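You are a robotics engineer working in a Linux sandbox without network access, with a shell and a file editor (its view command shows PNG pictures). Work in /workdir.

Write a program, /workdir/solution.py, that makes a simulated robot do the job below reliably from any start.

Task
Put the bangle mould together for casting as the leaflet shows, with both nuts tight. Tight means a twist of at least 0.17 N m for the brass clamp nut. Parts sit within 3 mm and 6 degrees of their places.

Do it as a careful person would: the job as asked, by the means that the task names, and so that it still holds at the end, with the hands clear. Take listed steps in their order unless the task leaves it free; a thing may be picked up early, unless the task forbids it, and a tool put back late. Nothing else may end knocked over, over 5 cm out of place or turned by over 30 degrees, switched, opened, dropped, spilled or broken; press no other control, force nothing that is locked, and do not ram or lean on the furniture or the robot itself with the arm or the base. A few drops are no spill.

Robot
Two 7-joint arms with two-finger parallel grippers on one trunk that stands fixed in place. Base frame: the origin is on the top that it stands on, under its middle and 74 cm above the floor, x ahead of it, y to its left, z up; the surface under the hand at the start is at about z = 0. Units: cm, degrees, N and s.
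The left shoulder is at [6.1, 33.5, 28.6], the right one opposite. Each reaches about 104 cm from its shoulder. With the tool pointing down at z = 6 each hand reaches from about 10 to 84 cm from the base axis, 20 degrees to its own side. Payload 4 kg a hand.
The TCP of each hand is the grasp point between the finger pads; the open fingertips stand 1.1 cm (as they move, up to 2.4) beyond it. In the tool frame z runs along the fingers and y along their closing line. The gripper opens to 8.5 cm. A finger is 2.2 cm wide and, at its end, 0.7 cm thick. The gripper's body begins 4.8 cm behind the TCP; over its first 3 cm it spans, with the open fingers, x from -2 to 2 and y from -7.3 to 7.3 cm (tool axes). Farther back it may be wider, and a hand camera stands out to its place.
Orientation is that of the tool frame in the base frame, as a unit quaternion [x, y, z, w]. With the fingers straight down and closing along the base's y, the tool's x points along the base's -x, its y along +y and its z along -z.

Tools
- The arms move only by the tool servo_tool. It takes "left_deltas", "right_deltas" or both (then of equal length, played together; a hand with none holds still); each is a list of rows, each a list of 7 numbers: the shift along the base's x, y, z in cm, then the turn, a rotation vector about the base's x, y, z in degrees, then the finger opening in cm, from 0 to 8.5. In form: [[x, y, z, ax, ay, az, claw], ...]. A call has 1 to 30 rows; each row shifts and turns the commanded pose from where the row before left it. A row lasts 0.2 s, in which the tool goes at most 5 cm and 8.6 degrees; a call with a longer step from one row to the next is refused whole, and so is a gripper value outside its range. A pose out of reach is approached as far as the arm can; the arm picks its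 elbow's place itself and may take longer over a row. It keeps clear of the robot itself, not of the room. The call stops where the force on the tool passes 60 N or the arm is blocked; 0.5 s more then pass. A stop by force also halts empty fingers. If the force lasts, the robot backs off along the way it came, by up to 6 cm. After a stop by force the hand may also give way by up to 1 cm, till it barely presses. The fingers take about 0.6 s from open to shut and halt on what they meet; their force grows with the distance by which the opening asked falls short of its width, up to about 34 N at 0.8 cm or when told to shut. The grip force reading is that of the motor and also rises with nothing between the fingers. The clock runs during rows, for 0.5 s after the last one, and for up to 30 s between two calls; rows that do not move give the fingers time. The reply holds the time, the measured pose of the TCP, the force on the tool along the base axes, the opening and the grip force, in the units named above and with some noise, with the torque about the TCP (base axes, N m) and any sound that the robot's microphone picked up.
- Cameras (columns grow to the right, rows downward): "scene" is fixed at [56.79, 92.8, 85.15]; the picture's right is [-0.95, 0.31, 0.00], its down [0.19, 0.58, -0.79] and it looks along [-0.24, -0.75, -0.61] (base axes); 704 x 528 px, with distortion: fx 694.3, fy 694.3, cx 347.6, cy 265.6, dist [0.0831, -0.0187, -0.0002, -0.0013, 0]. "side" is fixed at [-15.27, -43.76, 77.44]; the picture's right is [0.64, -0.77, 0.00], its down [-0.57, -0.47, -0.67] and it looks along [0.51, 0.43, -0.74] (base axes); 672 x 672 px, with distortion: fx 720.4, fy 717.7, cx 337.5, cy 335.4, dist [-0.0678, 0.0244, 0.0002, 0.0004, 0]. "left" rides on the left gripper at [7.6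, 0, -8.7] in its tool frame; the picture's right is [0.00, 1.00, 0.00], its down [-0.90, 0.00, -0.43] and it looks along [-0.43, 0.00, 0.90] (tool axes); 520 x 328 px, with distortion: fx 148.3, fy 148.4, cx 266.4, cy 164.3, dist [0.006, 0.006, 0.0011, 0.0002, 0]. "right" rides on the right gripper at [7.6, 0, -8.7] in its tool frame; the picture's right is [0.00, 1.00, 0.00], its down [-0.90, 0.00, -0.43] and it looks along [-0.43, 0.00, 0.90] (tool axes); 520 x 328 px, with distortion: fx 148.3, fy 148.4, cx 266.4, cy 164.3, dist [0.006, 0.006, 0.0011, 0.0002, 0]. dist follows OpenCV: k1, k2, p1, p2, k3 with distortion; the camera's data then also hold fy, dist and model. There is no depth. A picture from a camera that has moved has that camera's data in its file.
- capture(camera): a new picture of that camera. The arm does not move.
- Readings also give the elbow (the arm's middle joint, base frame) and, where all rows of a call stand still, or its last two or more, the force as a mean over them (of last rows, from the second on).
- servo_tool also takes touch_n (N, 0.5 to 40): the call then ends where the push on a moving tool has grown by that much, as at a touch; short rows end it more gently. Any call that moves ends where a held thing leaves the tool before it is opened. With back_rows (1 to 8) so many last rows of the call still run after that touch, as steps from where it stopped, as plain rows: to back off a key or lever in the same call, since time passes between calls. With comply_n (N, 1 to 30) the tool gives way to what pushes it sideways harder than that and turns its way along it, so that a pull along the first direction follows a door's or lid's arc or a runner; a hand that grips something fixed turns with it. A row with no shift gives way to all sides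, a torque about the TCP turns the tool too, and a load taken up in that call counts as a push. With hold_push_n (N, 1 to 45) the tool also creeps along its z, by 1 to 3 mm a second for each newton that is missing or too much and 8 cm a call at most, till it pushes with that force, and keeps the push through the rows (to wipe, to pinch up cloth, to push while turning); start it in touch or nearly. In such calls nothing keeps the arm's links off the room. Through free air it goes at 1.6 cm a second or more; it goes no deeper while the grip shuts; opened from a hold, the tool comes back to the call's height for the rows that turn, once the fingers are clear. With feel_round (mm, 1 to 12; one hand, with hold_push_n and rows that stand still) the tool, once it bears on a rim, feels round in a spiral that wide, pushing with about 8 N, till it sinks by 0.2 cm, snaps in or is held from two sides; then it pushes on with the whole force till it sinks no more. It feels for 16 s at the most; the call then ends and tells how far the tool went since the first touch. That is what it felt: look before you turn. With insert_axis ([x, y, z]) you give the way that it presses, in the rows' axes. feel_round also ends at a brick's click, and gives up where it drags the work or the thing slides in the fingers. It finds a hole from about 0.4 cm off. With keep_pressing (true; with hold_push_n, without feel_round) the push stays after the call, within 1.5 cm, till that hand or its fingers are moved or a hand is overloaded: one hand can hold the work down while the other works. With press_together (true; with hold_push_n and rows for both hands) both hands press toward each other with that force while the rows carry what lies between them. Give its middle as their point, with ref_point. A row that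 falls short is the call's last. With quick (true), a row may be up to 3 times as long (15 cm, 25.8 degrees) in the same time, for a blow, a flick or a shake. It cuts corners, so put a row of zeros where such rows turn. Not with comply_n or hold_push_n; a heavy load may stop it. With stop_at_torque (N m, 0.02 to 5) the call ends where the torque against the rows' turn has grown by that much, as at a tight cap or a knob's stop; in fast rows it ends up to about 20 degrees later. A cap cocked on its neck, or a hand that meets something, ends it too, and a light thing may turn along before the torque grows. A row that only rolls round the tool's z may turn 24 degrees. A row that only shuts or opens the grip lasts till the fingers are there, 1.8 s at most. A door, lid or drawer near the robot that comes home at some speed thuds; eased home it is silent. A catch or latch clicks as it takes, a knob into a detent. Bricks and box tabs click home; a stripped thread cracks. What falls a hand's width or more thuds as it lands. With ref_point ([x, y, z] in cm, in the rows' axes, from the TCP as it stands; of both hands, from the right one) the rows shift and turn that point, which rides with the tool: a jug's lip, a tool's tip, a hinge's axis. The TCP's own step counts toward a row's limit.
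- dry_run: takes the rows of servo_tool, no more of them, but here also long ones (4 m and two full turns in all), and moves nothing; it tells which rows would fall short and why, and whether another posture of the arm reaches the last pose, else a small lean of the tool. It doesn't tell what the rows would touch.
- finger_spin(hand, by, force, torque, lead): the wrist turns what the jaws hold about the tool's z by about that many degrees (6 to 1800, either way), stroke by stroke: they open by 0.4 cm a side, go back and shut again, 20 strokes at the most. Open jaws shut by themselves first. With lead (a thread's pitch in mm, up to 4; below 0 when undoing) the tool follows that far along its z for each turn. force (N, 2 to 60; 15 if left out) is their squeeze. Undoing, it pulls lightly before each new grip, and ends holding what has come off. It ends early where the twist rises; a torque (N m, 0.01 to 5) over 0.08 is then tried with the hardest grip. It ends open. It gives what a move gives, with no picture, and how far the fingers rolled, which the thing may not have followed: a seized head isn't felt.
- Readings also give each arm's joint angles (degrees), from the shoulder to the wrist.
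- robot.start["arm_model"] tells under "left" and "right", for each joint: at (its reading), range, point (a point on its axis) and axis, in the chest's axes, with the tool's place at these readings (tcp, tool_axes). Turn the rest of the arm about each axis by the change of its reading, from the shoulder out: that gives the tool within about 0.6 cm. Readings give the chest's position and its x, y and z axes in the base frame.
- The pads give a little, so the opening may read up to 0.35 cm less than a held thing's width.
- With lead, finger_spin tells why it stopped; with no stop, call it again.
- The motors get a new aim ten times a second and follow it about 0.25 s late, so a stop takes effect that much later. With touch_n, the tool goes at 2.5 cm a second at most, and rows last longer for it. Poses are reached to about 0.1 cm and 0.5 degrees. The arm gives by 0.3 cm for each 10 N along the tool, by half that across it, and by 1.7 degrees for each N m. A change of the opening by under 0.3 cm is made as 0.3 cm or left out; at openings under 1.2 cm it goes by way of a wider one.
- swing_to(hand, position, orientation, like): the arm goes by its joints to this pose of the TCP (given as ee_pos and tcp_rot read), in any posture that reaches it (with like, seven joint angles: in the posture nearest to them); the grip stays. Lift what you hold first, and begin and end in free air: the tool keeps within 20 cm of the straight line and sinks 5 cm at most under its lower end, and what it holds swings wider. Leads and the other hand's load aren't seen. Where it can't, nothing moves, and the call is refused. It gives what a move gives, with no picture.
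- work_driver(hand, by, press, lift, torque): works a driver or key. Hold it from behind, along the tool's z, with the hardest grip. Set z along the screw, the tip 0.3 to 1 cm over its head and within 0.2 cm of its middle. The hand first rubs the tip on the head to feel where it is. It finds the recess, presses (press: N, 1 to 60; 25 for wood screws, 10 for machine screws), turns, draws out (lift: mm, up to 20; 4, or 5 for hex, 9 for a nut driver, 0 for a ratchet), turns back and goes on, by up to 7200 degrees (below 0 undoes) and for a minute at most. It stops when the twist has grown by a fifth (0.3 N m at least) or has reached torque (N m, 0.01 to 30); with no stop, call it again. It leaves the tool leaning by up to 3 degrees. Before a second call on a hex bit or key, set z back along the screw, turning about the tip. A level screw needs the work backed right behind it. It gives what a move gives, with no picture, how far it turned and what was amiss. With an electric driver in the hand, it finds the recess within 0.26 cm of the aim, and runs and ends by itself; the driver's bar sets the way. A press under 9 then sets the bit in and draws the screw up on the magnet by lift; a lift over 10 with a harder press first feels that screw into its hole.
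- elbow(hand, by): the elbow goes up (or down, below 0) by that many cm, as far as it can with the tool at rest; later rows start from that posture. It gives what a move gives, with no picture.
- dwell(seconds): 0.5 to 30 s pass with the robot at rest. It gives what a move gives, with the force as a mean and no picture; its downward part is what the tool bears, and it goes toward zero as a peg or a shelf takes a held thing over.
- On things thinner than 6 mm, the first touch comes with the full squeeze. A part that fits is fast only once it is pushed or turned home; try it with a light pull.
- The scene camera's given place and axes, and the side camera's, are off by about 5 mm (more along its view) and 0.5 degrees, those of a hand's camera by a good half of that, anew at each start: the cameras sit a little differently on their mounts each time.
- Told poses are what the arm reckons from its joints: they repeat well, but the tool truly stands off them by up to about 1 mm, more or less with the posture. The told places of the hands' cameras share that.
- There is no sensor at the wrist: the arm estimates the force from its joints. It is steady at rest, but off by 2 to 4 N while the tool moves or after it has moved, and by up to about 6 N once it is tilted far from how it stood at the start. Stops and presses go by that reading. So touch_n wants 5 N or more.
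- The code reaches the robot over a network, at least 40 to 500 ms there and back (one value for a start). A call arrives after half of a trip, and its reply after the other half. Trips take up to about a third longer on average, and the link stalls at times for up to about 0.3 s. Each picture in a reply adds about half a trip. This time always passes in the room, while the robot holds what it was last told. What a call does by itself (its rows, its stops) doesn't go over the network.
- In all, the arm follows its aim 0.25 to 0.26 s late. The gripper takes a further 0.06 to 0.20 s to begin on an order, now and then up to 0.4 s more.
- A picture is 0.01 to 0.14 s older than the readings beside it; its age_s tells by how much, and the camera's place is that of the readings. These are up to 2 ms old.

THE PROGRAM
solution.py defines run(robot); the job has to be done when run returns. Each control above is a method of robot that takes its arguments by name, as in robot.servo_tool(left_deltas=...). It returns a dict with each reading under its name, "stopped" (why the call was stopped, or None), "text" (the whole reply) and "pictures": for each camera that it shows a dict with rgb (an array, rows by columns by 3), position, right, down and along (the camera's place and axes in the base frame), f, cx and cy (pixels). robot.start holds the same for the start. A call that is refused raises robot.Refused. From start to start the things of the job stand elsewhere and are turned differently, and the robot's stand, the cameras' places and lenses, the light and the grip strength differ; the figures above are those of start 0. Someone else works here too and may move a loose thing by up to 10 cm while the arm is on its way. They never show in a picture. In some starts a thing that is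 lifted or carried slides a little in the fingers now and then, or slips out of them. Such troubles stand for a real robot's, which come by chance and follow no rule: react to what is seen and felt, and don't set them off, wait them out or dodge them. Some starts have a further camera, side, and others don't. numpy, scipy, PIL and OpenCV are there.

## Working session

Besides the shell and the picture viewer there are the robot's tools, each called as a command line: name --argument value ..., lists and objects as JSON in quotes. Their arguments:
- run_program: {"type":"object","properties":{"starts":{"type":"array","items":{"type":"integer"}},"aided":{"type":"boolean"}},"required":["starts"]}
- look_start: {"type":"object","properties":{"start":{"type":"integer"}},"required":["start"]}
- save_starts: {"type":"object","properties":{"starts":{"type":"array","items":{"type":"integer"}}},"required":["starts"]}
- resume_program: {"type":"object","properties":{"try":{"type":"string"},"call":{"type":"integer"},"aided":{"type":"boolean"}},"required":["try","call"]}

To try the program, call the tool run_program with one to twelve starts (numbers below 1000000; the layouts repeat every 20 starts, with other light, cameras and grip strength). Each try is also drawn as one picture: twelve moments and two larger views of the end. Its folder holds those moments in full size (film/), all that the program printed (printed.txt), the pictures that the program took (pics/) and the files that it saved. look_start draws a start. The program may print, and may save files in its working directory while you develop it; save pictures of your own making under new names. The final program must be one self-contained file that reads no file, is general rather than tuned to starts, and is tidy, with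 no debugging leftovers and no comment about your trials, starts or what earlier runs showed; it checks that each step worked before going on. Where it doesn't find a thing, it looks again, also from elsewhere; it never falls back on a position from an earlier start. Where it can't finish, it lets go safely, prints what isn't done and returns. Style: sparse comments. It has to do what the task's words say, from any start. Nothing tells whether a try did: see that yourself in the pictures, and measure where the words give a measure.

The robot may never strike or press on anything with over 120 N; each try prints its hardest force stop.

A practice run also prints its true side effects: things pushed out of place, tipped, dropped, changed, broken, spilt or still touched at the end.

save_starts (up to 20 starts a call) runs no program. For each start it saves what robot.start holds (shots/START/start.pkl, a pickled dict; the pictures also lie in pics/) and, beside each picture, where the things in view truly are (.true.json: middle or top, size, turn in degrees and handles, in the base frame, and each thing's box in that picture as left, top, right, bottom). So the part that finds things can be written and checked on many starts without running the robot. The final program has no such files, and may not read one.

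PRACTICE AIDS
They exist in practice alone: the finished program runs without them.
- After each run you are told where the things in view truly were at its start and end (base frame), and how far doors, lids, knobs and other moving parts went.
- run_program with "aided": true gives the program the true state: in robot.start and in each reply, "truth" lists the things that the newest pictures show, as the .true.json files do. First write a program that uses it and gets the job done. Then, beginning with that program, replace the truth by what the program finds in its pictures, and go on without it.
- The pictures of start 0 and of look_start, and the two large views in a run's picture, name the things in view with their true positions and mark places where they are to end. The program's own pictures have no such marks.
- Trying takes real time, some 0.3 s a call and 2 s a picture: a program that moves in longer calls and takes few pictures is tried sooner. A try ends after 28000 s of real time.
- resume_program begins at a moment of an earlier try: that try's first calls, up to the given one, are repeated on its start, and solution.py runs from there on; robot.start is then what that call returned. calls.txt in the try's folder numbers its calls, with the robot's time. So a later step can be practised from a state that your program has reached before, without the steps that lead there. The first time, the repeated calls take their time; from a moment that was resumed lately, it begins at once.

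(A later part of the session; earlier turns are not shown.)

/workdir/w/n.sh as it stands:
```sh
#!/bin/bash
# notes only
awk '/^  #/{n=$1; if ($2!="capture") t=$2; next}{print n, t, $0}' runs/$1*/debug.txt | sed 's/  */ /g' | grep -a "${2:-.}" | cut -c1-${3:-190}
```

```bash
cd /workdir; for s in 227 229 231 233 235; do echo "== $s"; w/s.sh 057_start$s | cut -c1-330; done; grep -c "REFUSED" runs/057_*/debug.txt; grep -c "BACK OUT" runs/057_*/debug.txt
```

```text
== 227
cal l 0.97 cal r 0.95 
#33 105.9 core l 30,21 y195 l0 L:0.6 #61 CH [-0.02 0. 0.58] 0.0 0.92  0.0 
#71 185.1 half shell l 40,24 y180 l0 L:0.0 P:0.42 
#110 248.0 half shell l 40,18 y180 l0 #130 CH [0.01 0. 0.26] -0.0 0.82  L:0.0 P:0.20 
#157 318.9 plate r 40,-25 y180 l0 L:0.0 
#191 373.6 nut r 38,-34 y135 l0 G:-0.01 L:-0.0 
#226 431.4 nut r 32,-27 y135 l0 #239 !the right arm: stopped in row 4 (right hand): the held thing l #256 !the nut is not to be found 
#270 527.8 nut r 32,-23 y107 l-35 RELAY #279 !something is in the way of the nut 
#279 567.3 nut r 32,-25 y296 l-35 RELAY #304 !the nut lies awkwardly 
#304 654.4 nut r 40,-27 y-90 l-45 RELAY #315 !the right arm: stopped in row 12 (right hand): the arm was blo 
#315 695.2 nut r 40,-25 y85 l-35 RELAY #337 !the nut lies awkwardly 
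#337 764.9 nut r 40,-27 y-75 l-50 RELAY #359 !the nut lies awkwardly 
#359 829.8 nut r 40,-25 y150 l0 #378 CH [0.01 0. 0.27] 0.0 0.82  G:0.06 L:-0.0 
#396 888.7 SPIN left N4.58/0.61 N3.90/0.58 
#421 1134.8 SPIN right N4.60/0.67 N3.93/0.64 
#446 1375.8 vent tube r 31,-22 y150 l0 #464 !the right arm: stopped in row 6 (right hand): the held thing l 
#481 1454.8 vent tube r 21,-3 y158 l0 RELAY #501 !the vent tube lies awkwardly 
#501 1519.2 vent tube r 40,-23 y75 l-40 G:-0.04 L:-0.1 
#539 1587.7 pouring cone r 28,-18 y165 l0 G:-0.06 L:-0.0 
#574 1643.9 REVIEW
== 229
cal l 0.35 cal r 0.95 cal l 0.93 
#56 162.0 core l 19,35 y195 l25 L:0.0 
#91 230.1 half shell l 32,32 y130 l0 TURNED-45 L:0.3 0.3 0.0 P:0.47 
#135 300.7 half shell l 29,38 y176 l5 L:0.0 P:0.47 
#180 364.8 plate r 29,-8 y182 l0 #202 CH [0.09 0. 0.05] -1.5 0.80  L:0.1 
#214 416.6 nut r 19,-17 y225 l10 G:0.01 L:-0.0 
#249 470.3 nut r 19,-24 y210 l20 G:-0.0 L:-0.1 
#286 525.4 SPIN right N4.56/0.75 N3.96/0.74 
#310 755.1 SPIN right N4.57/0.70 N3.95/0.74 
#334 981.2 vent tube r 29,-23 y210 l5 G:-0.01 L:0.7 -0.0 
#374 1038.0 pouring cone r 20,-4 y285 l0 G:-0.02 L:-0.0 
#409 1096.4 REVIEW
== 231
cal l 0.92 cal r 0.91 
#33 108.6 core l 19,32 y180 l25 L:0.0 
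#68 188.8 half shell l 28,27 y173 l5 L:0.0 P:0.48 
#105 257.3 half shell l 29,34 y-7 l-5 L:0.0 P:0.38 
#151 339.8 plate r 30,-15 y-0 l0 L:-0.0 
#185 412.7 nut r 22,-13 y255 l0 G:-0.02 L:-0.0 
#220 474.7 nut r 21,-22 y210 l15 G:0.01 L:-0.0 
#255 537.8 SPIN left N4.53/0.76 N3.82/0.79 
#280 772.8 SPIN right N4.58/0.59 N4.03/0.64 
#305 1016.6 pouring cone r 18,-29 y195 l30 RELAY #325 !the vent tube lies awkwardly 
#325 1069.4 vent tube r 20,-28 y-101 l30 RELAY #340 CH [0.07 0. 0.12] -8.6 0.92  #347 !the vent tube lies awkwardly 
#347 1133.8 vent tube l 30,27 y45 l-35 #363 CH [ 0.1 0. -0.15] 0.0 0.72  G:0.05 L:0.7 0.7 0.7 0.7 0.7 0.7 0.7 #401 CH [-0.01 0. -0. ] -4.6 0.78  #403 CH [0.05 0. 0.04] 4.3 0.74  #405 CH [-0.04 -0. -0.03] -4.6 0.84  G:0.03 L:-0.0 
#419 1271.0 pouring cone r 30,-15 y240 l0 G:-0.02 L:-0.0 
#455 1338.0 REVIEW
== 233
cal l 0.95 cal r 0.97 
#33 100.4 core l 25,16 y165 l0 L:0.0 
#67 170.6 half shell l 35,13 y180 l0 #81 !the half shell does not go into its place 
#87 212.3 half shell l 36,11 y75 l0 #105 CH [0. 0. 0.27] 0.0 0.75  #109 CH [-0. -0. -0.04] 1.9 0.69  #111 CH [-0.01 0. 0.08] -2.0 0.65  L:0.0 P:0.14 
#125 266.3 half shell l 35,19 y180 l0 L:0.3 0.0 P:0.48 
#174 337.8 plate r 35,-32 y167 l0 L:0.0 
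#208 388.1 nut r 24,-45 y150 l10 G:-0.01 L:-0.0 
#243 442.5 nut r 22,-37 y165 l20 G:0.04 L:-0.1 
#278 493.0 SPIN left N4.67/0.78 N4.05/0.74 
#305 731.7 SPIN left N4.63/0.80 N4.01/0.81 
#329 957.2 vent tube r 28,-21 y180 l0 G:0.01 L:-0.0 
#365 1010.9 pouring cone r 24,-23 y210 l10 G:-0.06 L:-0.0 
#400 1058.2 REVIEW
== 235
cal l 0.98 cal r 0.92 
#33 101.9 core l 18,21 y135 l15 L:0.0 
#68 176.9 half shell l 28,15 y176 l0 #77 !something is in the way of the half shell 
#77 197.6 half shell l 28,22 y175 l5 L:0.3 0.3 0.0 P:0.45 
#123 261.7 half shell l 28,15 y175 l15 #129 !the half shell keeps moving 
#129 271.8 half shell l 24,18 y176 l10 L:0.0 P:0.50 
#173 331.8 plate r 29,-24 y179 l5 L:0.3 0.4 -0.0 
#214 393.9 nut r 24,-40 y165 l15 G:0.03 L:-0.1 
#250 451.4 nut r 21,-25 y255 l20 G:0.01 L:-0.0 
#285 502.6 SPIN left N4.60/0.79 N3.97/0.78 
#313 768.3 SPIN left N4.58/0.64 N4.00/0.64 
#339 998.6 vent tube r 31,-32 y180 l0 G:0.01 L:-0.1 
#375 1057.7 pouring cone r 22,-20 y225 l10 G:-0.0 L:0.0 
#410 1109.6 REVIEW
runs/057_start226/debug.txt:0
runs/057_start227/debug.txt:1
runs/057_start228/debug.txt:0
runs/057_start229/debug.txt:0
runs/057_start230/debug.txt:0
runs/057_start231/debug.txt:1
runs/057_start232/debug.txt:0
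runs/057_start233/debug.txt:0
runs/057_start234/debug.txt:8
runs/057_start235/debug.txt:0
runs/057_start236/debug.txt:0
runs/057_start237/debug.txt:0
runs/057_start226/debug.txt:0
runs/057_start227/debug.txt:0
runs/057_start228/debug.txt:0
runs/057_start229/debug.txt:0
runs/057_start230/debug.txt:0
runs/057_start231/debug.txt:0
runs/057_start232/debug.txt:0
runs/057_start233/debug.txt:0
runs/057_start234/debug.txt:2
runs/057_start235/debug.txt:0
runs/057_start236/debug.txt:0
runs/057_start237/debug.txt:0
```

View /workdir/runs/057_start227/film.png

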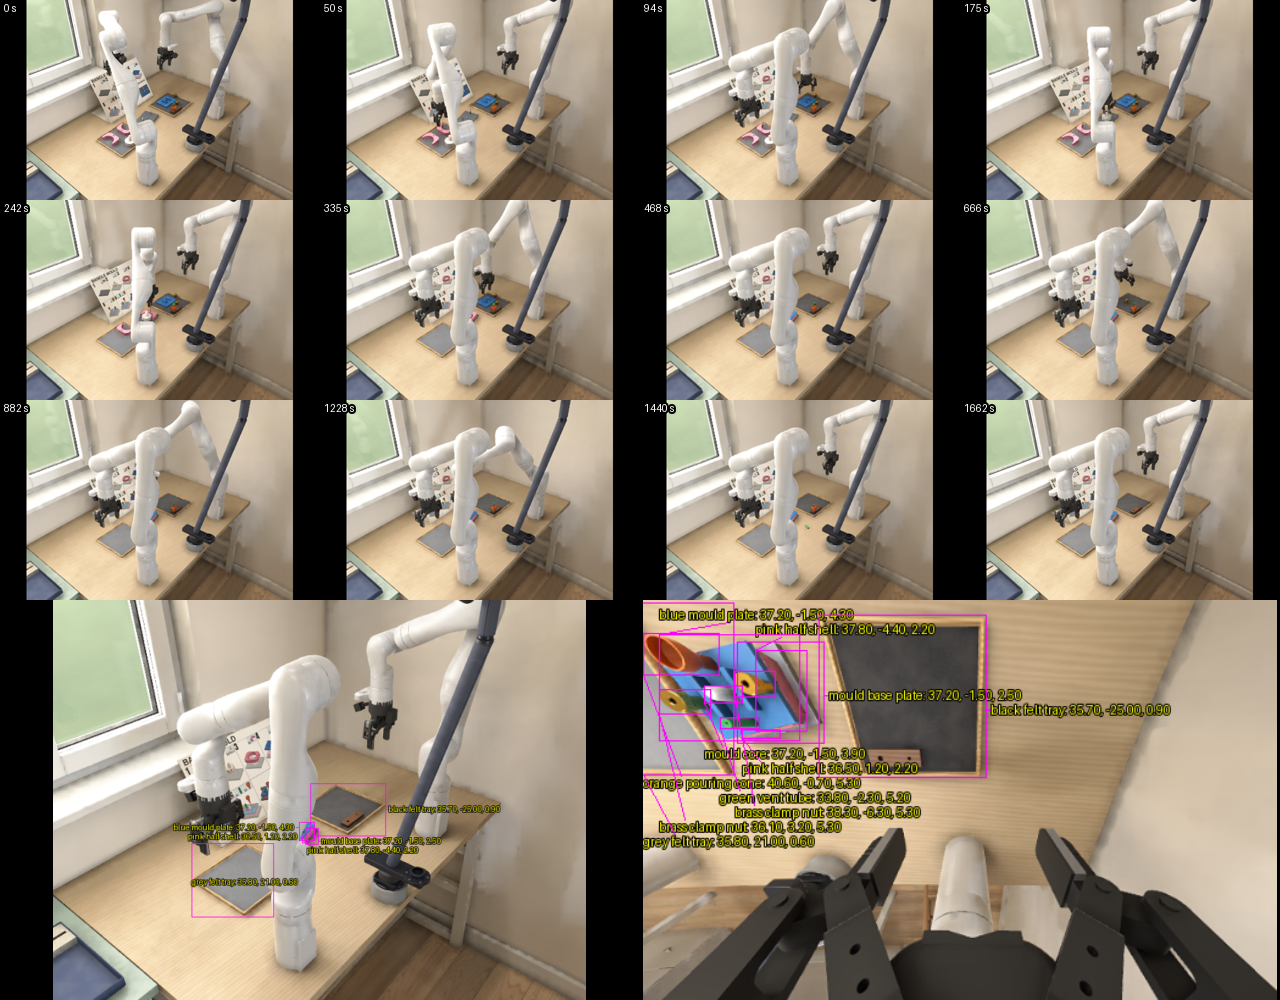

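```bash
cd /workdir; python w/final.py; python -m py_compile solution.py; grep -n "open(\|pickle\|truth\|debug\|trial\|traceback\|__import__" solution.py; grep -n "#" solution.py | cut -c1-150; cat src/b_vision.py | grep -v "^\s*note("
```

```text
1773 lines; longest [(120, 497), (120, 451), (119, 1571), (119, 1445), (119, 1233), (119, 611), (118, 1552), (118, 612), (118, 376), (118, 145), (117, 1666), (117, 1076), (117, 994), (116, 1401)]
unused def run
unused arg outline eye
23:# ---------------------------------------------------------------- geometry
79:# ---------------------------------------------------------------- arms
228:# ---------------------------------------------------------------- cameras
340:# ---------------------------------------------------------------- shapes
475:# ---------------------------------------------------------------- the parts, each with its origin at its foot
682:# ---------------------------------------------------------------- getting about
694:        # Till the room is measured, the arms keep to a narrow space.
878:# ---------------------------------------------------------------- finding parts
1121:# ---------------------------------------------------------------- the job
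1186:    # looking
1371:    # handling


# ---------------------------------------------------------------- cameras

CAMERA_AT = np.array([7.62, 0.0, -8.65])
CAMERA_AXES = turn([0, -25.5, 0]) @ turn([0, 0, 90])


def box(xs, ys, zs):
    return np.array([(x, y, z) for x in xs for y in ys for z in zs], float)


def grown(mask, by):
    return cv2.dilate(np.uint8(mask), cv2.getStructuringElement(cv2.MORPH_ELLIPSE, (2 * by + 1,) * 2)) > 0


class View:
    """A picture of a hand camera, with the tool's pose when it was taken."""

    def __init__(self, arm, picture):
        self.arm, self.tool_p, self.opening = arm, arm.p, arm.opening
        told = np.array([picture[k] for k in ('right', 'down', 'along')], float).T
        self.tool_R = Rot.from_matrix(told @ CAMERA_AXES.T).as_matrix()
        self.rgb = np.asarray(picture['rgb'], np.float32)
        self.focal = np.array([picture['f'], picture.get('fy', picture['f'])], float)
        self.centre = np.array([picture['cx'], picture['cy']], float)
        self.dist = np.array(picture.get('dist', np.zeros(5)), float)
        self.clear = ~self.hand()
        logs = np.log(cv2.GaussianBlur(self.rgb, (0, 0), 0.7) + 4)
        tint = logs[..., ::2] - logs[..., 1:2]
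        palm = self.paint([self.tool_p + box((-2, 2), (-3, 3), (-8, -5.5)) @ self.tool_R.T])
        self.red, self.blue = (tint - np.median(tint[palm], 0)).transpose(2, 0, 1)
        self.light = self.rgb.min(2) / np.percentile(self.rgb.min(2)[self.clear], 80)

    def camera(self, mount=None):
        mount = self.arm.mount if mount is None else mount
        return (self.tool_p + self.tool_R @ (CAMERA_AT + mount[:3]), self.tool_R @ turn(mount[3:]) @ CAMERA_AXES)

    def project(self, points, mount=None):
        eye, axes = self.camera(mount)
        local = (points - eye) @ axes
        flat = np.clip(local[..., :2] / np.maximum(local[..., 2:], 0.01), -4, 4)
        x, y, (k1, k2, p1, p2, k3) = flat[..., 0], flat[..., 1], self.dist
        r = x * x + y * y
        return self.centre + self.focal * np.stack([x * k + 2 * p1 * x * y + p2 * (r + 2 * x * x),
                                                    y * k + 2 * p2 * x * y + p1 * (r + 2 * y * y)], -1)

    def at_height(self, pixels, z):
        flat = cv2.undistortPoints(((np.reshape(pixels, (-1, 1, 2)) - self.centre) / self.focal),
                                   np.eye(3), self.dist)[:, 0]
        eye, axes = self.camera()
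        rays = np.c_[flat, np.ones(len(flat))] @ axes.T
        return eye + rays * ((z - eye[2]) / np.minimum(rays[:, 2], -0.01))[:, None]

    def paint(self, hulls):
        mask = np.zeros(self.rgb.shape[:2], np.uint8)
        for hull in hulls:
            pixels = np.round(self.project(hull) * 8).astype(np.int32)
            cv2.fillConvexPoly(mask, cv2.convexHull(pixels), 1, shift=3)
        return mask > 0

    def less(self, mask):
        view = copy.copy(self)
        view.clear = self.clear & ~grown(mask, 2)
        return view

    def without(self, parts):
        """This view, less what the parts cover."""
        return self.less(self.paint([hull for part in parts for hull in part.hulls()]))

    def stencil(self, kind):
        """This view with white where the picture has that kind of part's colour, and black elsewhere."""
        view = copy.copy(self)
        view.mask = cv2.morphologyEx(kind.colour(self).astype(np.uint8), cv2.MORPH_OPEN, np.ones((3, 3))) > 0
        view.rgb = view.mask[..., None] * np.float32([255, 200, 0])
        return view

    def hand(self):
        """Where the gripper covers the picture."""
        half, tip = self.opening / 2, tip_reach(self.opening)
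        hulls = [box((-2, 2), (-4, 4), (-8, -4.9))]
        for s in (-1, 1):
            hulls += [np.r_[box((-1.1, 1.1), (s * half, s * (half + 0.7)), (tip,)),
                            box((-1.1, 1.1), (s * half, s * (half + 1.45)), (tip - 0.8, tip - 3.8))],
                      np.r_[box((-1.4, 1.4), (s * half, s * (half + 2.4)), (tip - 3.9,)),
                            box((-2, 2), (s * 0.5, s * 7.3), (-7.5,))]]
        hulls = [self.tool_p + hull @ self.tool_R.T for hull in hulls]
        return grown(self.paint(hulls), 2 if self.arm.calibrated else 14)

    def sample(self, image, pixels):
        pixels = np.asarray(pixels, np.float32)
        grid = pixels.reshape(-1, 1, 2) if pixels.ndim == 2 else pixels
        values = cv2.remap(image.astype(np.float32), grid, None, cv2.INTER_LINEAR)
        return values.reshape(pixels.shape[:-1] + image.shape[2:])

    def edges(self, points, tangents, reach, channels):
        """The picture's edges next to the projected points: places, normals and which were found."""
        pixels = self.project(points)
        along = unit(self.project(points + 0.01 * tangents) - pixels)
        normals = along[:, ::-1] * [1, -1]
        offsets = np.arange(-reach - 2, reach + 2.01, 0.25)
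        lines = pixels[:, None] + normals[:, None] * offsets[:, None]
        profile = np.mean([self.sample(self.rgb, lines + k * along[:, None]) for k in (-0.7, 0, 0.7)], 0)
        slope = 4 * np.linalg.norm(gaussian_filter1d(profile @ channels.T, 2.5, axis=1, order=1), axis=2)
        open_ = self.sample(self.clear, lines) > 0.99
        peak = (slope >= np.roll(slope, 1, 1)) & (slope > np.roll(slope, -1, 1)) & (abs(offsets) <= reach) & open_
        row, best = np.arange(len(pixels)), (peak * slope * np.exp(-(offsets / reach) ** 2)).argmax(1)
        before, top, after = slope[row, best - 1], slope[row, best], slope[row, best + 1]
        shift = offsets[best] + 0.125 * (before - after) / np.minimum(before - 2 * top + after, -1e-6)
        seen = self.sample(self.clear, pixels) > 0.99
        return pixels + normals * shift[:, None], normals, seen & peak[row, best] & (top > 4), seen


# ---------------------------------------------------------------- shapes

def line(a, b, trim=0.25):
    a, b = np.array(a, float), np.array(b, float)
    length = np.linalg.norm(b - a)
    steps = np.linspace(trim, length - trim, max(2, int(length / 0.35)))
    return a + unit(b - a) * steps[:, None], np.tile(unit(b - a), (len(steps), 1))


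def arc(centre, radius, count, start=0, end=360):
    angles = np.radians(start + (end - start) * (np.arange(count) + 0.5) / count)
    c, s = np.cos(angles), np.sin(angles)
    return centre + radius * np.c_[c, s, 0 * c], np.c_[-s, c, 0 * c]


def joined(curves):
    return tuple(np.concatenate(part) for part in zip(*curves))


def rectangle(a, b, z):
    corners = [(a, -b, z), (a, b, z), (-a, b, z), (-a, -b, z)]
    return [line(corners[i - 1], corners[i], 0.4) for i in range(4)]


class Flat:
    """A part that is known by the edges of its top face."""

    def __init__(self, curves, channels=np.eye(3)):
        self.points, self.tangents = joined(curves)
        self.channels = np.array(channels, float)

    def outline(self, eye):
        return self.points, self.tangents


class Turned:
    """A part that is round about its z, from (radius, z) pairs; rings (radius, z, facing) are edges on flat faces."""

    def __init__(self, profile, rings=(), channels=np.eye(3)):
        self.channels = np.array(channels, float)
        self.radii, self.levels = np.array(profile, float).T
        self.rings, self.height = rings, self.levels[-1]

    def covers(self, eye, points, before=False):
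        """Whether the sight lines through the points meet the part."""
        rays = unit(points - eye)
        span = np.hypot(self.height, 2 * self.radii.max())
        depth = np.linspace(-span, -0.15 if before else span, 160)
        path = points[:, None] + rays[:, None] * depth[:, None]
        radius = np.interp(path[..., 2], self.levels, self.radii, left=-1, right=-1)
        return (np.hypot(path[..., 0], path[..., 1]) < radius).any(1)

    def outline(self, eye):
        curves = [arc([0, 0, z], r, int(14 + 14 * r)) for r, z in zip(self.radii, self.levels)]
        for r0, z0, r1, z1 in zip(self.radii, self.levels, self.radii[1:], self.levels[1:]):
            if z1 - z0 > 0.3:
                cosine = (r0 + (r1 - r0) * (eye[2] - z0) / (z1 - z0)) / max(np.hypot(*eye[:2]), 1e-6)
                for side in (-1, 1) if abs(cosine) < 0.98 else ():
                    out = heading(bearing(eye) + side * np.degrees(np.arccos(cosine)))
                    a, b = r0 * out + z0 * UP, r1 * out + z1 * UP
                    steps = np.linspace(0.15, 0.85, int((z1 - z0) / 0.2) + 1)[:, None]
                    curves.append((a + (b - a) * steps, np.tile(unit(b - a), (len(steps), 1))))
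        points, tangents = joined(curves)
        across = 0.05 * unit(np.cross(tangents, points - eye))
        keep = ~(self.covers(eye, points + across) & self.covers(eye, points - across))
        curves = [(points[keep], tangents[keep])]
        for r, z, facing in self.rings:
            if facing * unit(eye - z * UP)[2] > 0.45:
                points, tangents = arc([0, 0, z], r, int(14 + 14 * r))
                keep = ~self.covers(eye, points + 0.02 * facing * UP, before=True)
                curves.append((points[keep], tangents[keep]))
        return joined(curves)


class Body:
    """A shape at a pose, with the freedom (cm, degrees, along the given axes) that a fit leaves it."""

    def __init__(self, shape, p, R, freedom=(2, 2, 0, 0, 0, 20), axes=None):
        self.shape, self.p, self.R = shape, np.array(p, float), np.array(R, float)
        self.freedom, self.axes = np.array(freedom, float), np.eye(3) if axes is None else axes
        self.pivot, self.match, self.seen = np.zeros(3), 0.0, 0.0

    @property
    def yaw(self):
        return bearing(self.R[:, 0])

    def at(self, point):
        return self.p + np.asarray(point, float) @ self.R.T

    def moved(self, change):
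        R = turn(self.axes @ change[3:]) @ self.R
        return self.at(self.pivot) + self.axes @ change[:3] - R @ self.pivot, R


def fit(bodies, views, reaches=(6, 4, 3, 2, 2), calibrate=False):
    """Shift the bodies (and the camera's mount) till their edges lie on those of the pictures."""
    arm = views[0].arm
    spread = np.concatenate([b.freedom for b in bodies] + [np.array([1, 1, 1, 0.5, 0.5, 0.5]) * calibrate])
    free, state, mount = np.flatnonzero(spread), np.zeros(len(spread)), arm.mount

    def misses(state, k, view, points, targets, normals):
        p, R = bodies[k].moved(state[6 * k:6 * k + 6])
        seen_from = view.arm.mount if view.arm is not arm else mount + state[-6:]
        return ((view.project(p + points @ R.T, seen_from) - targets) * normals).sum(1)

    for reach in reaches:
        pairs, totals = [], np.zeros((len(bodies), 2))
        for k, body in enumerate(bodies):
            p, R = body.moved(state[6 * k:6 * k + 6])
            for view in views:
                points, tangents = body.shape.outline((view.camera()[0] - p) @ R)
                targets, normals, found, seen = view.edges(p + points @ R.T, tangents @ R.T, reach, body.shape.channels)
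                totals[k] += seen.sum(), len(seen)
                if found.any():
                    pairs.append((k, view, points[found], targets[found], normals[found]))
        slopes = []
        for pair in pairs:
            base, slope = misses(state, *pair), np.zeros((len(pair[2]), len(state)))
            for i in free[(free // 6 == pair[0]) | (free >= len(state) - 6)]:
                slope[:, i] = (misses(state + 1e-3 * np.eye(len(state))[i], *pair) - base) / 1e-3
            slopes.append(slope[:, free])
        for _ in range(4 if pairs else 0):
            miss, slope = np.concatenate([misses(state, *pair) for pair in pairs]), np.concatenate(slopes)
            weight = 2 / (1 + (miss / max(0.35, reach / 5)) ** 2)
            state[free] -= np.linalg.solve(slope.T @ (slope * weight[:, None]) + np.diag(spread[free] ** -2.0),
                                           slope.T @ (weight * miss) + state[free] / spread[free] ** 2)
        arm.mount = mount + state[-6:]
    hits = np.zeros(len(bodies))
    for pair in pairs:
        hits[pair[0]] += np.exp(-0.5 * (misses(state, *pair) / 0.6) ** 2).sum()
    for k, body in enumerate(bodies):
        body.p, body.R = body.moved(state[6 * k:6 * k + 6])
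        body.match, body.seen = hits[k] / max(totals[k, 0], 8), totals[k, 0] / totals[k, 1]
```

```bash
cd /workdir; cat src/c_parts.py src/e_find.py | grep -v "^\s*note("
```

```text
# ---------------------------------------------------------------- the parts, each with its origin at its foot

STUD, STUD_TOP, BASE_TOP, PLATE_TOP = 4.9, 5.0, 1.2, 4.0
VENT_PORT, CONE_PORT = np.array([0, -3.43, 0.8]), np.array([0, 3.45, 0.8])


def drum(radius, low, high, x=0.0):
    levels = np.linspace(low, high, int((high - low) / 0.8) + 2)
    return np.concatenate([arc([x, 0, z], radius, int(6 + 6 * radius))[0] for z in levels])


def slab(corners, low, high):
    edge = joined([line([*a, 0], [*b, 0], 0) for a, b in zip(corners, corners[1:] + corners[:1])])[0][::2]
    edge = np.r_[edge, np.c_[corners, np.zeros(len(corners))]]
    return np.r_[edge + low * UP, edge + high * UP]


def block(x0, x1, y0, y1, low, high):
    return slab([(x0, y0), (x1, y0), (x1, y1), (x0, y1)], low, high)


class Grasp:
    """Where the fingers take a part: the point on its top, the width, the depth, and the closing line's turn from x."""

    def __init__(self, at, width, depth, turned=0.0, slack=1.2):
        self.at, self.width, self.depth, self.turned = np.array(at, float), width, depth, turned
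        self.pinch, self.opening = self.at - depth / 2 * UP, width + slack


class Kind:
    """A kind of part: its colour, its edges, its bulk as convex pieces, and its grasps, the best first."""

    def __init__(self, name, colour, shape, bulk, *grasps):
        self.name, self.colour, self.shape, self.bulk, self.grasps = name, colour, shape, bulk, grasps
        self.points = np.concatenate(bulk)
        self.middle, self.big = self.points.mean(0), np.ptp(self.points[:, 1]) > 5
        self.round = isinstance(shape, Turned)

    @property
    def period(self):
        """After how many degrees the outline repeats."""
        return 360 if self is SHELL else 180

    def makeshifts(self):
        """Skewed grasps for shifting a round part that lies on its side; the jaws turn it square as they shut."""
        best, skews = self.grasps[0], (-20, 20, -35, 35, -50, 50)
        return tuple(Grasp(best.at, best.width, best.depth, skew, 1.2 + abs(skew) / 14) for skew in skews)


SHELL_SIDE = [(0, 3.77), (0, 4.7), (4.4, 4.7), (5.8, 3.3), (5.8, 0)]

BASE = Kind('base', lambda v: (v.blue > -0.06) & (abs(v.red) < 0.15),
            Flat(rectangle(7, 5.2, 1.05), channels=[[1, 0, -1]]),
            [block(-7, 7, -5.2, 5.2, 0, BASE_TOP)] + [drum(0.25, BASE_TOP, STUD_TOP, s * STUD) for s in (-1, 1)])
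CORE = Kind('core', lambda v: (v.light > 1) & (v.blue > -0.12) & (abs(v.red) < 0.1),
            Turned([(3.12, 0), (3.12, 2), (0.76, 2.001), (0.76, 5.15), (0.65, 5.3)],
                   [(3.12, 2, 1), (3.12, 0, -1), (0.6, 0, -1)]),
            [np.r_[drum(3.15, 0, 2), drum(2, 2, 2)], drum(0.78, 2, 5.3)], Grasp((0, 0, 5.3), 1.55, 2.4))
CORE_RIM, CORE_TIPPED = Grasp((0, 0, 2), 6.24, 2.0), 126
SHELL = Kind('half shell', lambda v: (v.red > 0.1) & (v.blue > -0.03),
             Flat([line((a[0], s * a[1], 2), (b[0], s * b[1], 2)) for s in (-1, 1)
                   for a, b in zip(SHELL_SIDE, SHELL_SIDE[1:])]
                  + [arc([0, 0, 2], 3.77, 30, -86, 86), arc([STUD, 0, 2], 0.3, 10)]),
             [slab([(x, s * y) for x, y in piece], 0, 2) for s in (-1, 1)
              for piece in ([*SHELL_SIDE[:3], (2.3, 3)], [(2.3, 3), *SHELL_SIDE[2:], (3.77, 0)])],
             Grasp((4.7, 0, 2), 2.2, 1.15), *(Grasp((3.55, 3.55 * s, 2), 2.83, 1.15, 45 * s) for s in (-1, 1)))
PLATE = Kind('plate', lambda v: (v.red < -0.15) & (v.blue > 0.17),
             Flat(rectangle(5.8, 4.7, 0.8) + [arc([x, y, 0.8], r, 10) for x, y, r in (
                 (0, 0, 0.8), (STUD, 0, 0.3), (-STUD, 0, 0.3), (0, CONE_PORT[1], 0.36), (0, VENT_PORT[1], 0.22))]),
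             [block(-5.8, 5.8, -4.7, 4.7, 0, 0.8)] + [block(x, x + 0.6, -2.3, 2.3, 0.8, 2.2) for x in (-2.5, 1.9)],
             Grasp((0, 0, 2.2), 5.0, 1.1))
NUT = Kind('nut', lambda v: ((v.blue < np.clip(-0.2 - 2.2 * v.red, -0.6, -0.25)) & (v.red > -0.1)
                             & (v.red < 0.15 - 0.27 * v.blue)),
           Turned([(0.77, 0), (0.77, 1.42), (1.16, 1.44), (1.18, 2.5), (1.08, 2.6)],
                  [(0.3, 2.6, 1), (0.35, 0, -1), (0.77, 0, -1), (1.16, 1.44, -1)]),
           [drum(0.77, 0, 1.4), drum(1.18, 1.4, 2.6)], Grasp((0, 0, 2.6), 2.36, 1.0))
VENT = Kind('vent tube', lambda v: (v.red < -0.25) & (v.blue < -0.05),
            Turned([(0.2, 0), (0.24, 0.05), (0.24, 0.72), (0.6, 0.721), (0.6, 4)]),
            [drum(0.24, 0, 0.72), drum(0.6, 0.72, 4)], Grasp((0, 0, 4), 1.2, 1.7))
CONE = Kind('pouring cone', lambda v: (v.blue < -0.2) & (v.red > 0.42) & (v.red > 0.2 - 0.27 * v.blue),
            Turned([(0.36, 0), (0.41, 0.07), (0.41, 0.74), (0.76, 0.741), (0.76, 2), (1.51, 3.25), (1.51, 4.2)],
                   [(1.3, 4.2, 1)]),
            [drum(0.41, 0, 0.74), drum(0.76, 0.74, 2), np.r_[drum(0.76, 2, 2), drum(1.51, 3.25, 4.2)]],
            Grasp((0, 0, 4.2), 3.02, 1.4))


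class Part(Body):
    def __init__(self, kind, p, R):
        super().__init__(kind.shape, p, R)
        self.kind, self.fitted, self.shifted, self.tight = kind, kind is BASE, False, False

    @property
    def level(self):
        return self.R[2, 2] > 0.9999

    @property
    def upright(self):
        return self.R[2, 2] > 0.9

    @property
    def lying(self):
        return self.kind.round and abs(self.R[2, 2]) < 0.9

    @property
    def tipped(self):
        """Whether this is a core that lies with its rim over its stem."""
        return self.kind is CORE and self.R[2, 2] < 0.3

    @property
    def middle(self):
        return self.at(self.kind.middle)

    @property
    def heights(self):
        return self.at(self.kind.points)[:, 2]

    def hulls(self):
        return [self.at(piece) for piece in self.kind.bulk]

    def grasps(self, shifting):
        if self.tipped:
            return (CORE_RIM,) * shifting
        return self.kind.grasps + (self.kind.makeshifts() if self.lying and shifting else ())

    def handle(self, grasp):
        """The point at which the part is taken, and how far below it the fingertips go."""
        if self.upright or not self.kind.round:
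            return self.at(grasp.at), grasp.depth
        point = self.at(grasp.pinch)
        return point, min(1.1, point[2] - self.heights.min() - 0.15)

    def grips(self, grasp, yaws, lean):
        """Tool poses that take the part between the ends of the pads; the hand rolls to suit a tilted plate."""
        point, depth = self.handle(grasp)
        rolls = np.degrees(np.arctan2(frame(yaws)[:, :, 1] @ -self.R[:, 2], self.R[2, 2])) * (self.kind is PLATE)
        side = 1.0 if lean > 0 else -1.0
        corner = point + frame(yaws, 0, rolls) @ [side * max(0.0, 1.1 - 1.5 * np.sin(np.radians(abs(lean)))), 0, depth]
        return pose_at(corner - frame(yaws, lean, rolls) @ [1.1 * side, 0, tip_reach(grasp.width)], yaws, lean, rolls)


class Load:
    """A part as the jaws hold and square it: its pose in the tool's axes."""

    def __init__(self, part, grasp, tool_p, tool_R):
        self.part, self.kind, self.grasp = part, part.kind, grasp
        self.sure, self.seen, self.home, self.missed = part.level or not part.kind.big, None, None, False
        self.upright, self.origin = part.upright or self.kind.big, np.r_[part.middle[:2], part.heights.min()]
        R = tool_R.T @ part.R @ turn([0, 0, grasp.turned])
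        axis, across = unit(R[:, 2] * [1, 0, 1]), np.array([0, 1.0 if R[1, 0] > 0 else -1.0, 0])
        self.R = np.c_[across, np.cross(axis, across), axis] @ turn([0, 0, -grasp.turned])
        self.p = (part.at(grasp.pinch) - tool_p) @ tool_R * [1, 0, 1] - self.R @ grasp.pinch

    @property
    def points(self):
        return self.p + self.kind.points @ self.R.T

    @property
    def lean(self):
        """The tool's lean at which the part stands upright."""
        return np.degrees(np.arctan2(-self.R[0, 2], -self.R[2, 2]))

    @property
    def tilt(self):
        """How far from upright the part is to be put down; a nut or a core is stood up as far as it can be."""
        if self.kind is CORE:
            short = abs(self.lean - np.clip(self.lean, -55, 40))
            return short if short < 53 else CORE_TIPPED
        if self.upright or (self.kind is NUT and abs(self.lean) < 60):
            return 0
        return 90 if abs(self.lean) < 152 else 180

    def follow(self, tool_p, tool_R):
        self.part.p, self.part.R = tool_p + tool_R @ self.p, tool_R @ self.R

    def leave(self, tool_p, tool_R):
        """Take the part to be let go here; a core that stands on the edge of its foot settles on it."""
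        self.follow(tool_p, tool_R)
        part = self.part
        if self.kind is CORE and not part.tipped:
            edge = part.at(self.kind.points[part.heights.argmin()])
            part.p, part.R = edge + CORE_RIM.width / 2 * heading(bearing(part.p - edge)), np.eye(3)

    def yaw_for(self, part_yaw):
        return wrap(part_yaw + bearing(self.R[1]) - 90)

    def over(self, place, yaws):
        """The tool pose, or rows of them, that stands the part at the place."""
        return pose_at(place - frame(yaws, self.lean) @ self.p, yaws, self.lean)

    def laid(self, spot, yaws):
        """Tool poses that put the part down at the spot."""
        lean = self.lean - self.tilt * np.sign(self.lean)
        points = self.points @ frame(yaws, lean).transpose(0, 2, 1)
        return pose_at(spot - np.c_[points.mean(1)[:, :2], points[..., 2].min(1)], yaws, lean)


def hand_boxes(opening):
    """Lower and upper corners of boxes round one half of the hand, in its own axes; the pads come first."""
    half, tip = opening / 2, tip_reach(opening)
    return np.array([[(-1.1, half, tip - 0.8), (1.1, half + 1, tip)],
                     [(-1.1, half, tip - 3.8), (1.1, half + 1.45, tip - 0.8)],
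                     [(-1.9, half, -4.8), (1.9, half + 2.6, tip - 3.8)],
                     [(-2, -1, -8.5), (2, 7.3, -3.5)],
                     [(6.8, -1, -12), (10.2, 2, -8.5)],
                     [(-5.8, -1, -19), (8.2, 5, -8.5)]])


# ---------------------------------------------------------------- finding parts

SURE, LIKELY, POSSIBLE = 0.65, 0.4, 0.27
FELT, LEAFLET_WIDTH = 0.5, 42


def distinct(guesses, count, apart):
    """The best of the (score, place, ...) guesses that are not near a better one."""
    kept = []
    for guess in sorted(guesses, key=lambda guess: -guess[0]):
        if len(kept) < count and all(np.linalg.norm((guess[1] - other[1])[:2]) > apart for other in kept):
            kept.append(guess)
    return kept


def around(point, radius):
    return point[:2] + np.array([[-radius], [radius]])


def edge_field(views, grid, channels):
    """The directions of the edges that the pictures show at the grid's points, as doubled angles."""
    field, count = 0, 0
    for view in views:
        pixels = view.project(grid)
        seen = cv2.erode(view.sample(view.clear, pixels), np.ones((7, 7))) > 0.99
        dy, dx = np.gradient(cv2.GaussianBlur(view.sample(view.rgb, pixels), (0, 0), 1.1) @ channels.T, axis=(0, 1))
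        edge = ((dx + 1j * dy) ** 2).sum(-1)
        field, count = field + seen * edge / (abs(edge) + 12), count + seen
    field = field / np.maximum(count, 1)
    return np.stack([field.real, field.imag], -1).astype(np.float32)


def level_guesses(kind, views, area, heights, count):
    """Level poses at which the part's top face has edges all round."""
    points, tangents = kind.shape.outline(1000 * UP + 0.1)
    guesses, cell = [], 0.25 if kind.big else 0.12
    rim = int(np.hypot(*(points - kind.middle)[:, :2].T).max() / cell) + 4
    xs, ys = (np.arange(low - rim * cell, high + rim * cell, cell) for low, high in area.T)
    for z in heights:
        grid = np.stack(np.meshgrid(xs, ys, z + np.percentile(points[:, 2], 75)), -1)[:, :, 0]
        field = edge_field(views, grid, kind.shape.channels)
        for yaw in [0] if kind.round else range(0, kind.period, 4):
            R = turn([0, 0, yaw])
            column, row, _ = np.round((points - kind.middle) @ R.T / cell).astype(int).T + rim
            doubled = 2 * np.radians(bearing((tangents @ R.T).T))
            kernel = np.zeros((2 * rim + 1, 2 * rim + 1, 2), np.float32)
            np.add.at(kernel, (row, column), -np.c_[np.cos(doubled), np.sin(doubled)] / len(points))
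            score = cv2.matchTemplate(field, kernel, cv2.TM_CCORR)
            for i, j in np.argwhere((score > 0.15) & (score == cv2.dilate(score, np.ones((15, 15))))):
                guesses.append((score[i, j], np.array([xs[j + rim], ys[i + rim], z + kind.middle[2]]), R))
    return [Part(kind, middle - R @ kind.middle, R) for _, middle, R in distinct(guesses, count, 6 * cell)]


def overlap(part, stencils):
    """How well the part's outline covers its colour, in the pictures that glare has spoilt least."""
    shares = []
    for view in stencils:
        shape = view.paint(part.hulls())
        if (shape & view.clear).sum() > 0.5 * shape.sum() > 0:
            near = (cv2.dilate(shape.astype(np.uint8), np.ones((13, 13))) > 0) & view.clear
            shares.append((shape & view.mask & near).sum() / ((shape | view.mask) & near).sum())
    return np.mean(np.sort(shares)[len(shares) // 3:]) if shares else 0.0


def colour_spots(kind, stencils, area, count):
    """Places at which the pictures agree on the part's colour."""
    masks, spots = [(view.mask & view.clear).astype(np.uint8) for view in stencils], []
    for view, mask in zip(stencils, masks):
        _, _, stats, centres = cv2.connectedComponentsWithStats(mask)
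        for centre in centres[1:][np.argsort(-stats[1:, 4])[:10]]:
            spots.append(view.at_height(np.tile(centre, (28, 1)), np.linspace(0.6, 7.4, 28)))
    spots, blur = np.reshape(spots, (-1, 3)), 25 if kind.big else 3 * kind.grasps[0].width ** 0.5
    spots = spots[((spots[:, :2] > area[0]) & (spots[:, :2] < area[1])).all(1)]
    for _ in range(count if len(spots) else 0):
        votes, seen = 0, 1.0
        for view, mask in zip(stencils, masks):
            pixels = view.project(spots)
            votes += np.sqrt(view.sample(cv2.GaussianBlur(np.float32(mask), (0, 0), blur), pixels))
            seen += view.sample(view.clear, pixels)
        spot = spots[(votes / seen).argmax()]
        if (votes / seen).max() < 0.15:
            return
        yield spot
        for view, mask in zip(stencils, masks):
            mask[grown(view.paint([spot + kind.points - kind.middle]), 4)] = 0


def climb(part, stencils):
    """Shift and turn the part step by step, wherever that makes it cover its colour better."""
    best = overlap(part, stencils)
    for size, step, sign in itertools.product((1, 1, 0.6, 0.4), np.diag([1, 1, 1.2, 12, 12, 12]), (1, -1)):
        candidate = Part(part.kind, *part.moved(size * sign * step))
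        cover = overlap(candidate, stencils)
        if cover > best:
            best, part.p, part.R = cover, candidate.p, candidate.R


def tipped_guesses(views, stencils, spot):
    """Ways in which the core may lie at the spot; its white is too patchy to fit it by colour."""
    turns = [turn(tilt * heading(way)) for tilt in (35, 85, CORE_TIPPED) for way in range(0, 360, 24)]
    parts = [Part(CORE, spot - R @ CORE.middle, R) for R in turns]
    for part in parts:
        part.p[2] -= part.heights.min() - FELT / 2
        part.pivot, part.freedom = CORE.middle, np.array([1, 1, 1, 20, 20, 20])
    parts = sorted(parts, key=lambda part: -overlap(part, stencils))[:12]
    fit(parts, views, (14, 10, 8, 6, 4))
    return sorted(parts, key=lambda part: -part.match)[:4]


def turned_guesses(kind, stencils, spot):
    """The attitudes in which the part covers its colour best at the spot; a small one either end first."""
    if kind.round:
        tilts, yaws = [(0, 0), (180, 0), *itertools.product((35, 85), range(0, 360, 24))], [0]
    else:
        tilts, yaws = [(0, 0), *itertools.product((20, 45), range(0, 360, 60))], range(0, kind.period, 20)
    turns = [turn(tilt * heading(way)) @ turn([0, 0, yaw]) for tilt, way in tilts for yaw in yaws]
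    parts = sorted((Part(kind, spot - R @ kind.middle, R) for R in turns), key=lambda part: -overlap(part, stencils))
    guesses, rests, half = [], np.array([0, 35, 90 if kind is VENT else 76, 180]), kind.grasps[0].at / 2
    for part in parts[:5]:
        part.pivot, part.freedom = kind.middle, np.array([1, 1, 1, 20, 20, 20])
        if kind.big:
            climb(part, stencils)
        fit([part], stencils, (10, 8, 6, 4, 3))
        if kind.big:
            guesses.append(part)
        for axis in () if kind.big else (part.R[:, 2], -part.R[:, 2]):
            tilt = rests[abs(rests - np.degrees(np.arccos(axis[2]))).argmin()]
            R = turn(tilt * heading(bearing(axis) + 90))
            if all(other.R[:, 2] @ R[:, 2] < 0.98 for other in guesses):
                guesses.append(Part(kind, part.at(half) - R @ half, R))
    return guesses


def polish(guess, views, stencils):
    """The guess fitted to the pictures, and rated. It stays level unless a tilt fits clearly better."""
    kind, fits = guess.kind, [guess]
    for tilt in [0] if kind is BASE else [0, 15]:
        part = Part(kind, fits[-1].p, fits[-1].R)
        part.pivot, part.freedom = kind.middle, np.array([1, 1, 0.7 * (kind is not BASE), tilt, tilt, 10])
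        fit([part], views, (6, 4, 3, 2, 2) if kind.big else (4, 3, 2, 2))
        sunk = max(0.0, -0.3 - part.heights.min())
        part.cover = overlap(part, stencils)
        doubt = (0.16 if part.R[2, 2] > 0.7 and not kind.big else 0.06) * bool(tilt or 0.7 < part.R[2, 2] < 0.9)
        doubt += 0.15 * (kind is VENT and part.R[2, 2] < -0.9)
        part.rating = part.match + (0.2 if kind.big else 0.5) * (part.cover - 0.8) - doubt - sunk / 2
        part.rating -= max(0.0, 0.4 - part.cover) * kind.big
        part.rating *= part.seen > 0.15
        fits.append(part)
    return max(fits[1:], key=lambda part: part.rating)


def face_ports(plate, views):
    """Turn the plate's frame round if the larger, darker port lies on the wrong side."""
    def shade(port):
        hole = np.concatenate([arc(port, radius, 12)[0] for radius in (0.15, 0.27, 0.36)])
        pixels = [view.project(plate.at(np.r_[hole, arc(port, 0.75, 12)[0]])) for view in views]
        blues = np.array([view.sample(view.rgb[..., 2], at) for view, at in zip(views, pixels)])
        seen = np.array([view.sample(view.clear, at).min() > 0.99 for view, at in zip(views, pixels)])
        return blues[:, :len(hole)].mean(1) / np.maximum(np.median(blues[:, len(hole):], 1), 1), seen

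    (large, seen), (small, also_seen) = shade(CONE_PORT), shade(VENT_PORT)
    if (large - small)[seen & also_seen].sum() > 0:
        plate.R = plate.R @ turn([0, 0, 180])


def face_spigot(vent, views, hints):
    """Turn a lying tube end for end if its spigot shows at the other end; where it is hidden, the hints decide."""
    def shown(part):
        spigot, body = part.hulls()
        pixels = [VENT.colour(view) & view.clear & view.paint([spigot]) & ~grown(view.paint([body]), 1)
                  for view in views]
        return np.sum(pixels) + sum(2 * hint.R[:, 2] @ part.R[:, 2] for hint in hints)

    other = Part(VENT, vent.at(4.72 * UP), vent.R @ turn([180, 0, 0]))
    if abs(vent.R[2, 2]) < 0.5 and shown(other) > shown(vent) + 3:
        vent.p, vent.R = other.p, other.R


def locate(kind, views, area, heights, count=1, hints=(), least=LIKELY):
    """Up to so many parts of a kind within the area (two corners), the surest first."""
    stencils = [view.stencil(kind) for view in views]
    found = [polish(hint, views, stencils) for hint in hints]

    def best(above):
        rated = [(part.rating, part.middle, part) for part in found if part.rating > above]
        return [part for _, _, part in distinct(rated, count, 2.0)]

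    if kind.big:
        found += [polish(guess, views, stencils) for guess in level_guesses(kind, views, area, heights, count + 2)]
    for spot in colour_spots(kind, stencils, area, count + 1 + 2 * (kind is CORE)) if kind is not BASE else ():
        if sum(part.upright for part in best(SURE)) == count:
            break
        levels = np.arange(0, max(1.0, spot[2] - kind.middle[2] + 1), 0.5)
        guesses = level_guesses(kind, views, around(spot, 2), levels, 2)
        for over in (0, 1) if kind.round else ():
            guesses.append(Part(kind, np.r_[spot[:2], 0.3 + kind.shape.height * over], turn([180 * over, 0, 0])))
        here = [polish(guess, views, stencils) for guess in guesses]
        if not any(part.rating > SURE for part in here):
            guesses = tipped_guesses(views, stencils, spot) if kind is CORE else turned_guesses(kind, stencils, spot)
            here += [polish(guess, views, stencils) for guess in guesses]
        found += here
    for part in found[:len(hints)]:
        part.rating = max(part.rating + 0.08, part.match - 0.12)
    parts = best(least)
    if parts and kind is PLATE:
        face_ports(parts[0], views)
    if parts and kind is VENT:
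        face_spigot(parts[0], views, hints)
    return parts


def find_leaflet(views):
    """The two ends of the leaflet's foot, a long step from wood to paper; None if it does not show."""
    ys, xs = np.meshgrid(np.arange(-55, 55, 0.25), np.arange(32, 60, 0.25))
    best, ends = 0.7, None
    for slope in np.arange(-0.16, 0.17, 0.01):
        grid, steps, seen = np.stack([xs + slope * ys, ys, 0 * ys], -1), 0, 0
        for view in views:
            pixels = view.project(grid)
            clear = cv2.erode(view.sample(view.clear, pixels), np.ones((7, 7))) > 0.99
            step = gaussian_filter1d(view.sample(view.blue, pixels), 1.5, axis=0, order=1)
            steps, seen = steps + clear * np.tanh(np.maximum(100 * step, 0) - 0.5), seen + clear
        score = cv2.blur(steps / np.maximum(seen, 1), (4 * LEAFLET_WIDTH, 1))
        if score.max() > best:
            middle, half = grid.reshape(-1, 3)[score.argmax()], np.array([slope, 1, 0]) * LEAFLET_WIDTH / 2
            best, ends = score.max(), np.array([middle - half, middle + half])
    return ends


def table_edge(views, sign):
    """How far to one side the table's top is seen to run on without a long edge."""
    ys = np.arange(42, 66, 0.25)
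    grid = np.stack(np.meshgrid(np.arange(3, 48, 0.5), sign * ys, 0), -1)[:, :, 0]
    steps, seen = 0, 0
    for view in views:
        pixels = view.project(grid)
        clear = cv2.erode(view.sample(view.clear, pixels), np.ones((9, 1))) > 0.99
        step = gaussian_filter1d(np.log(view.sample(view.rgb, pixels) + 4), 3, axis=0, order=1)
        steps, seen = steps + clear * np.linalg.norm(step, axis=2), seen + clear
    plain = (steps < 0.02 * seen).mean(1) > 0.2
    return ys[np.r_[plain[:-1], False].argmin()] - 0.5
```

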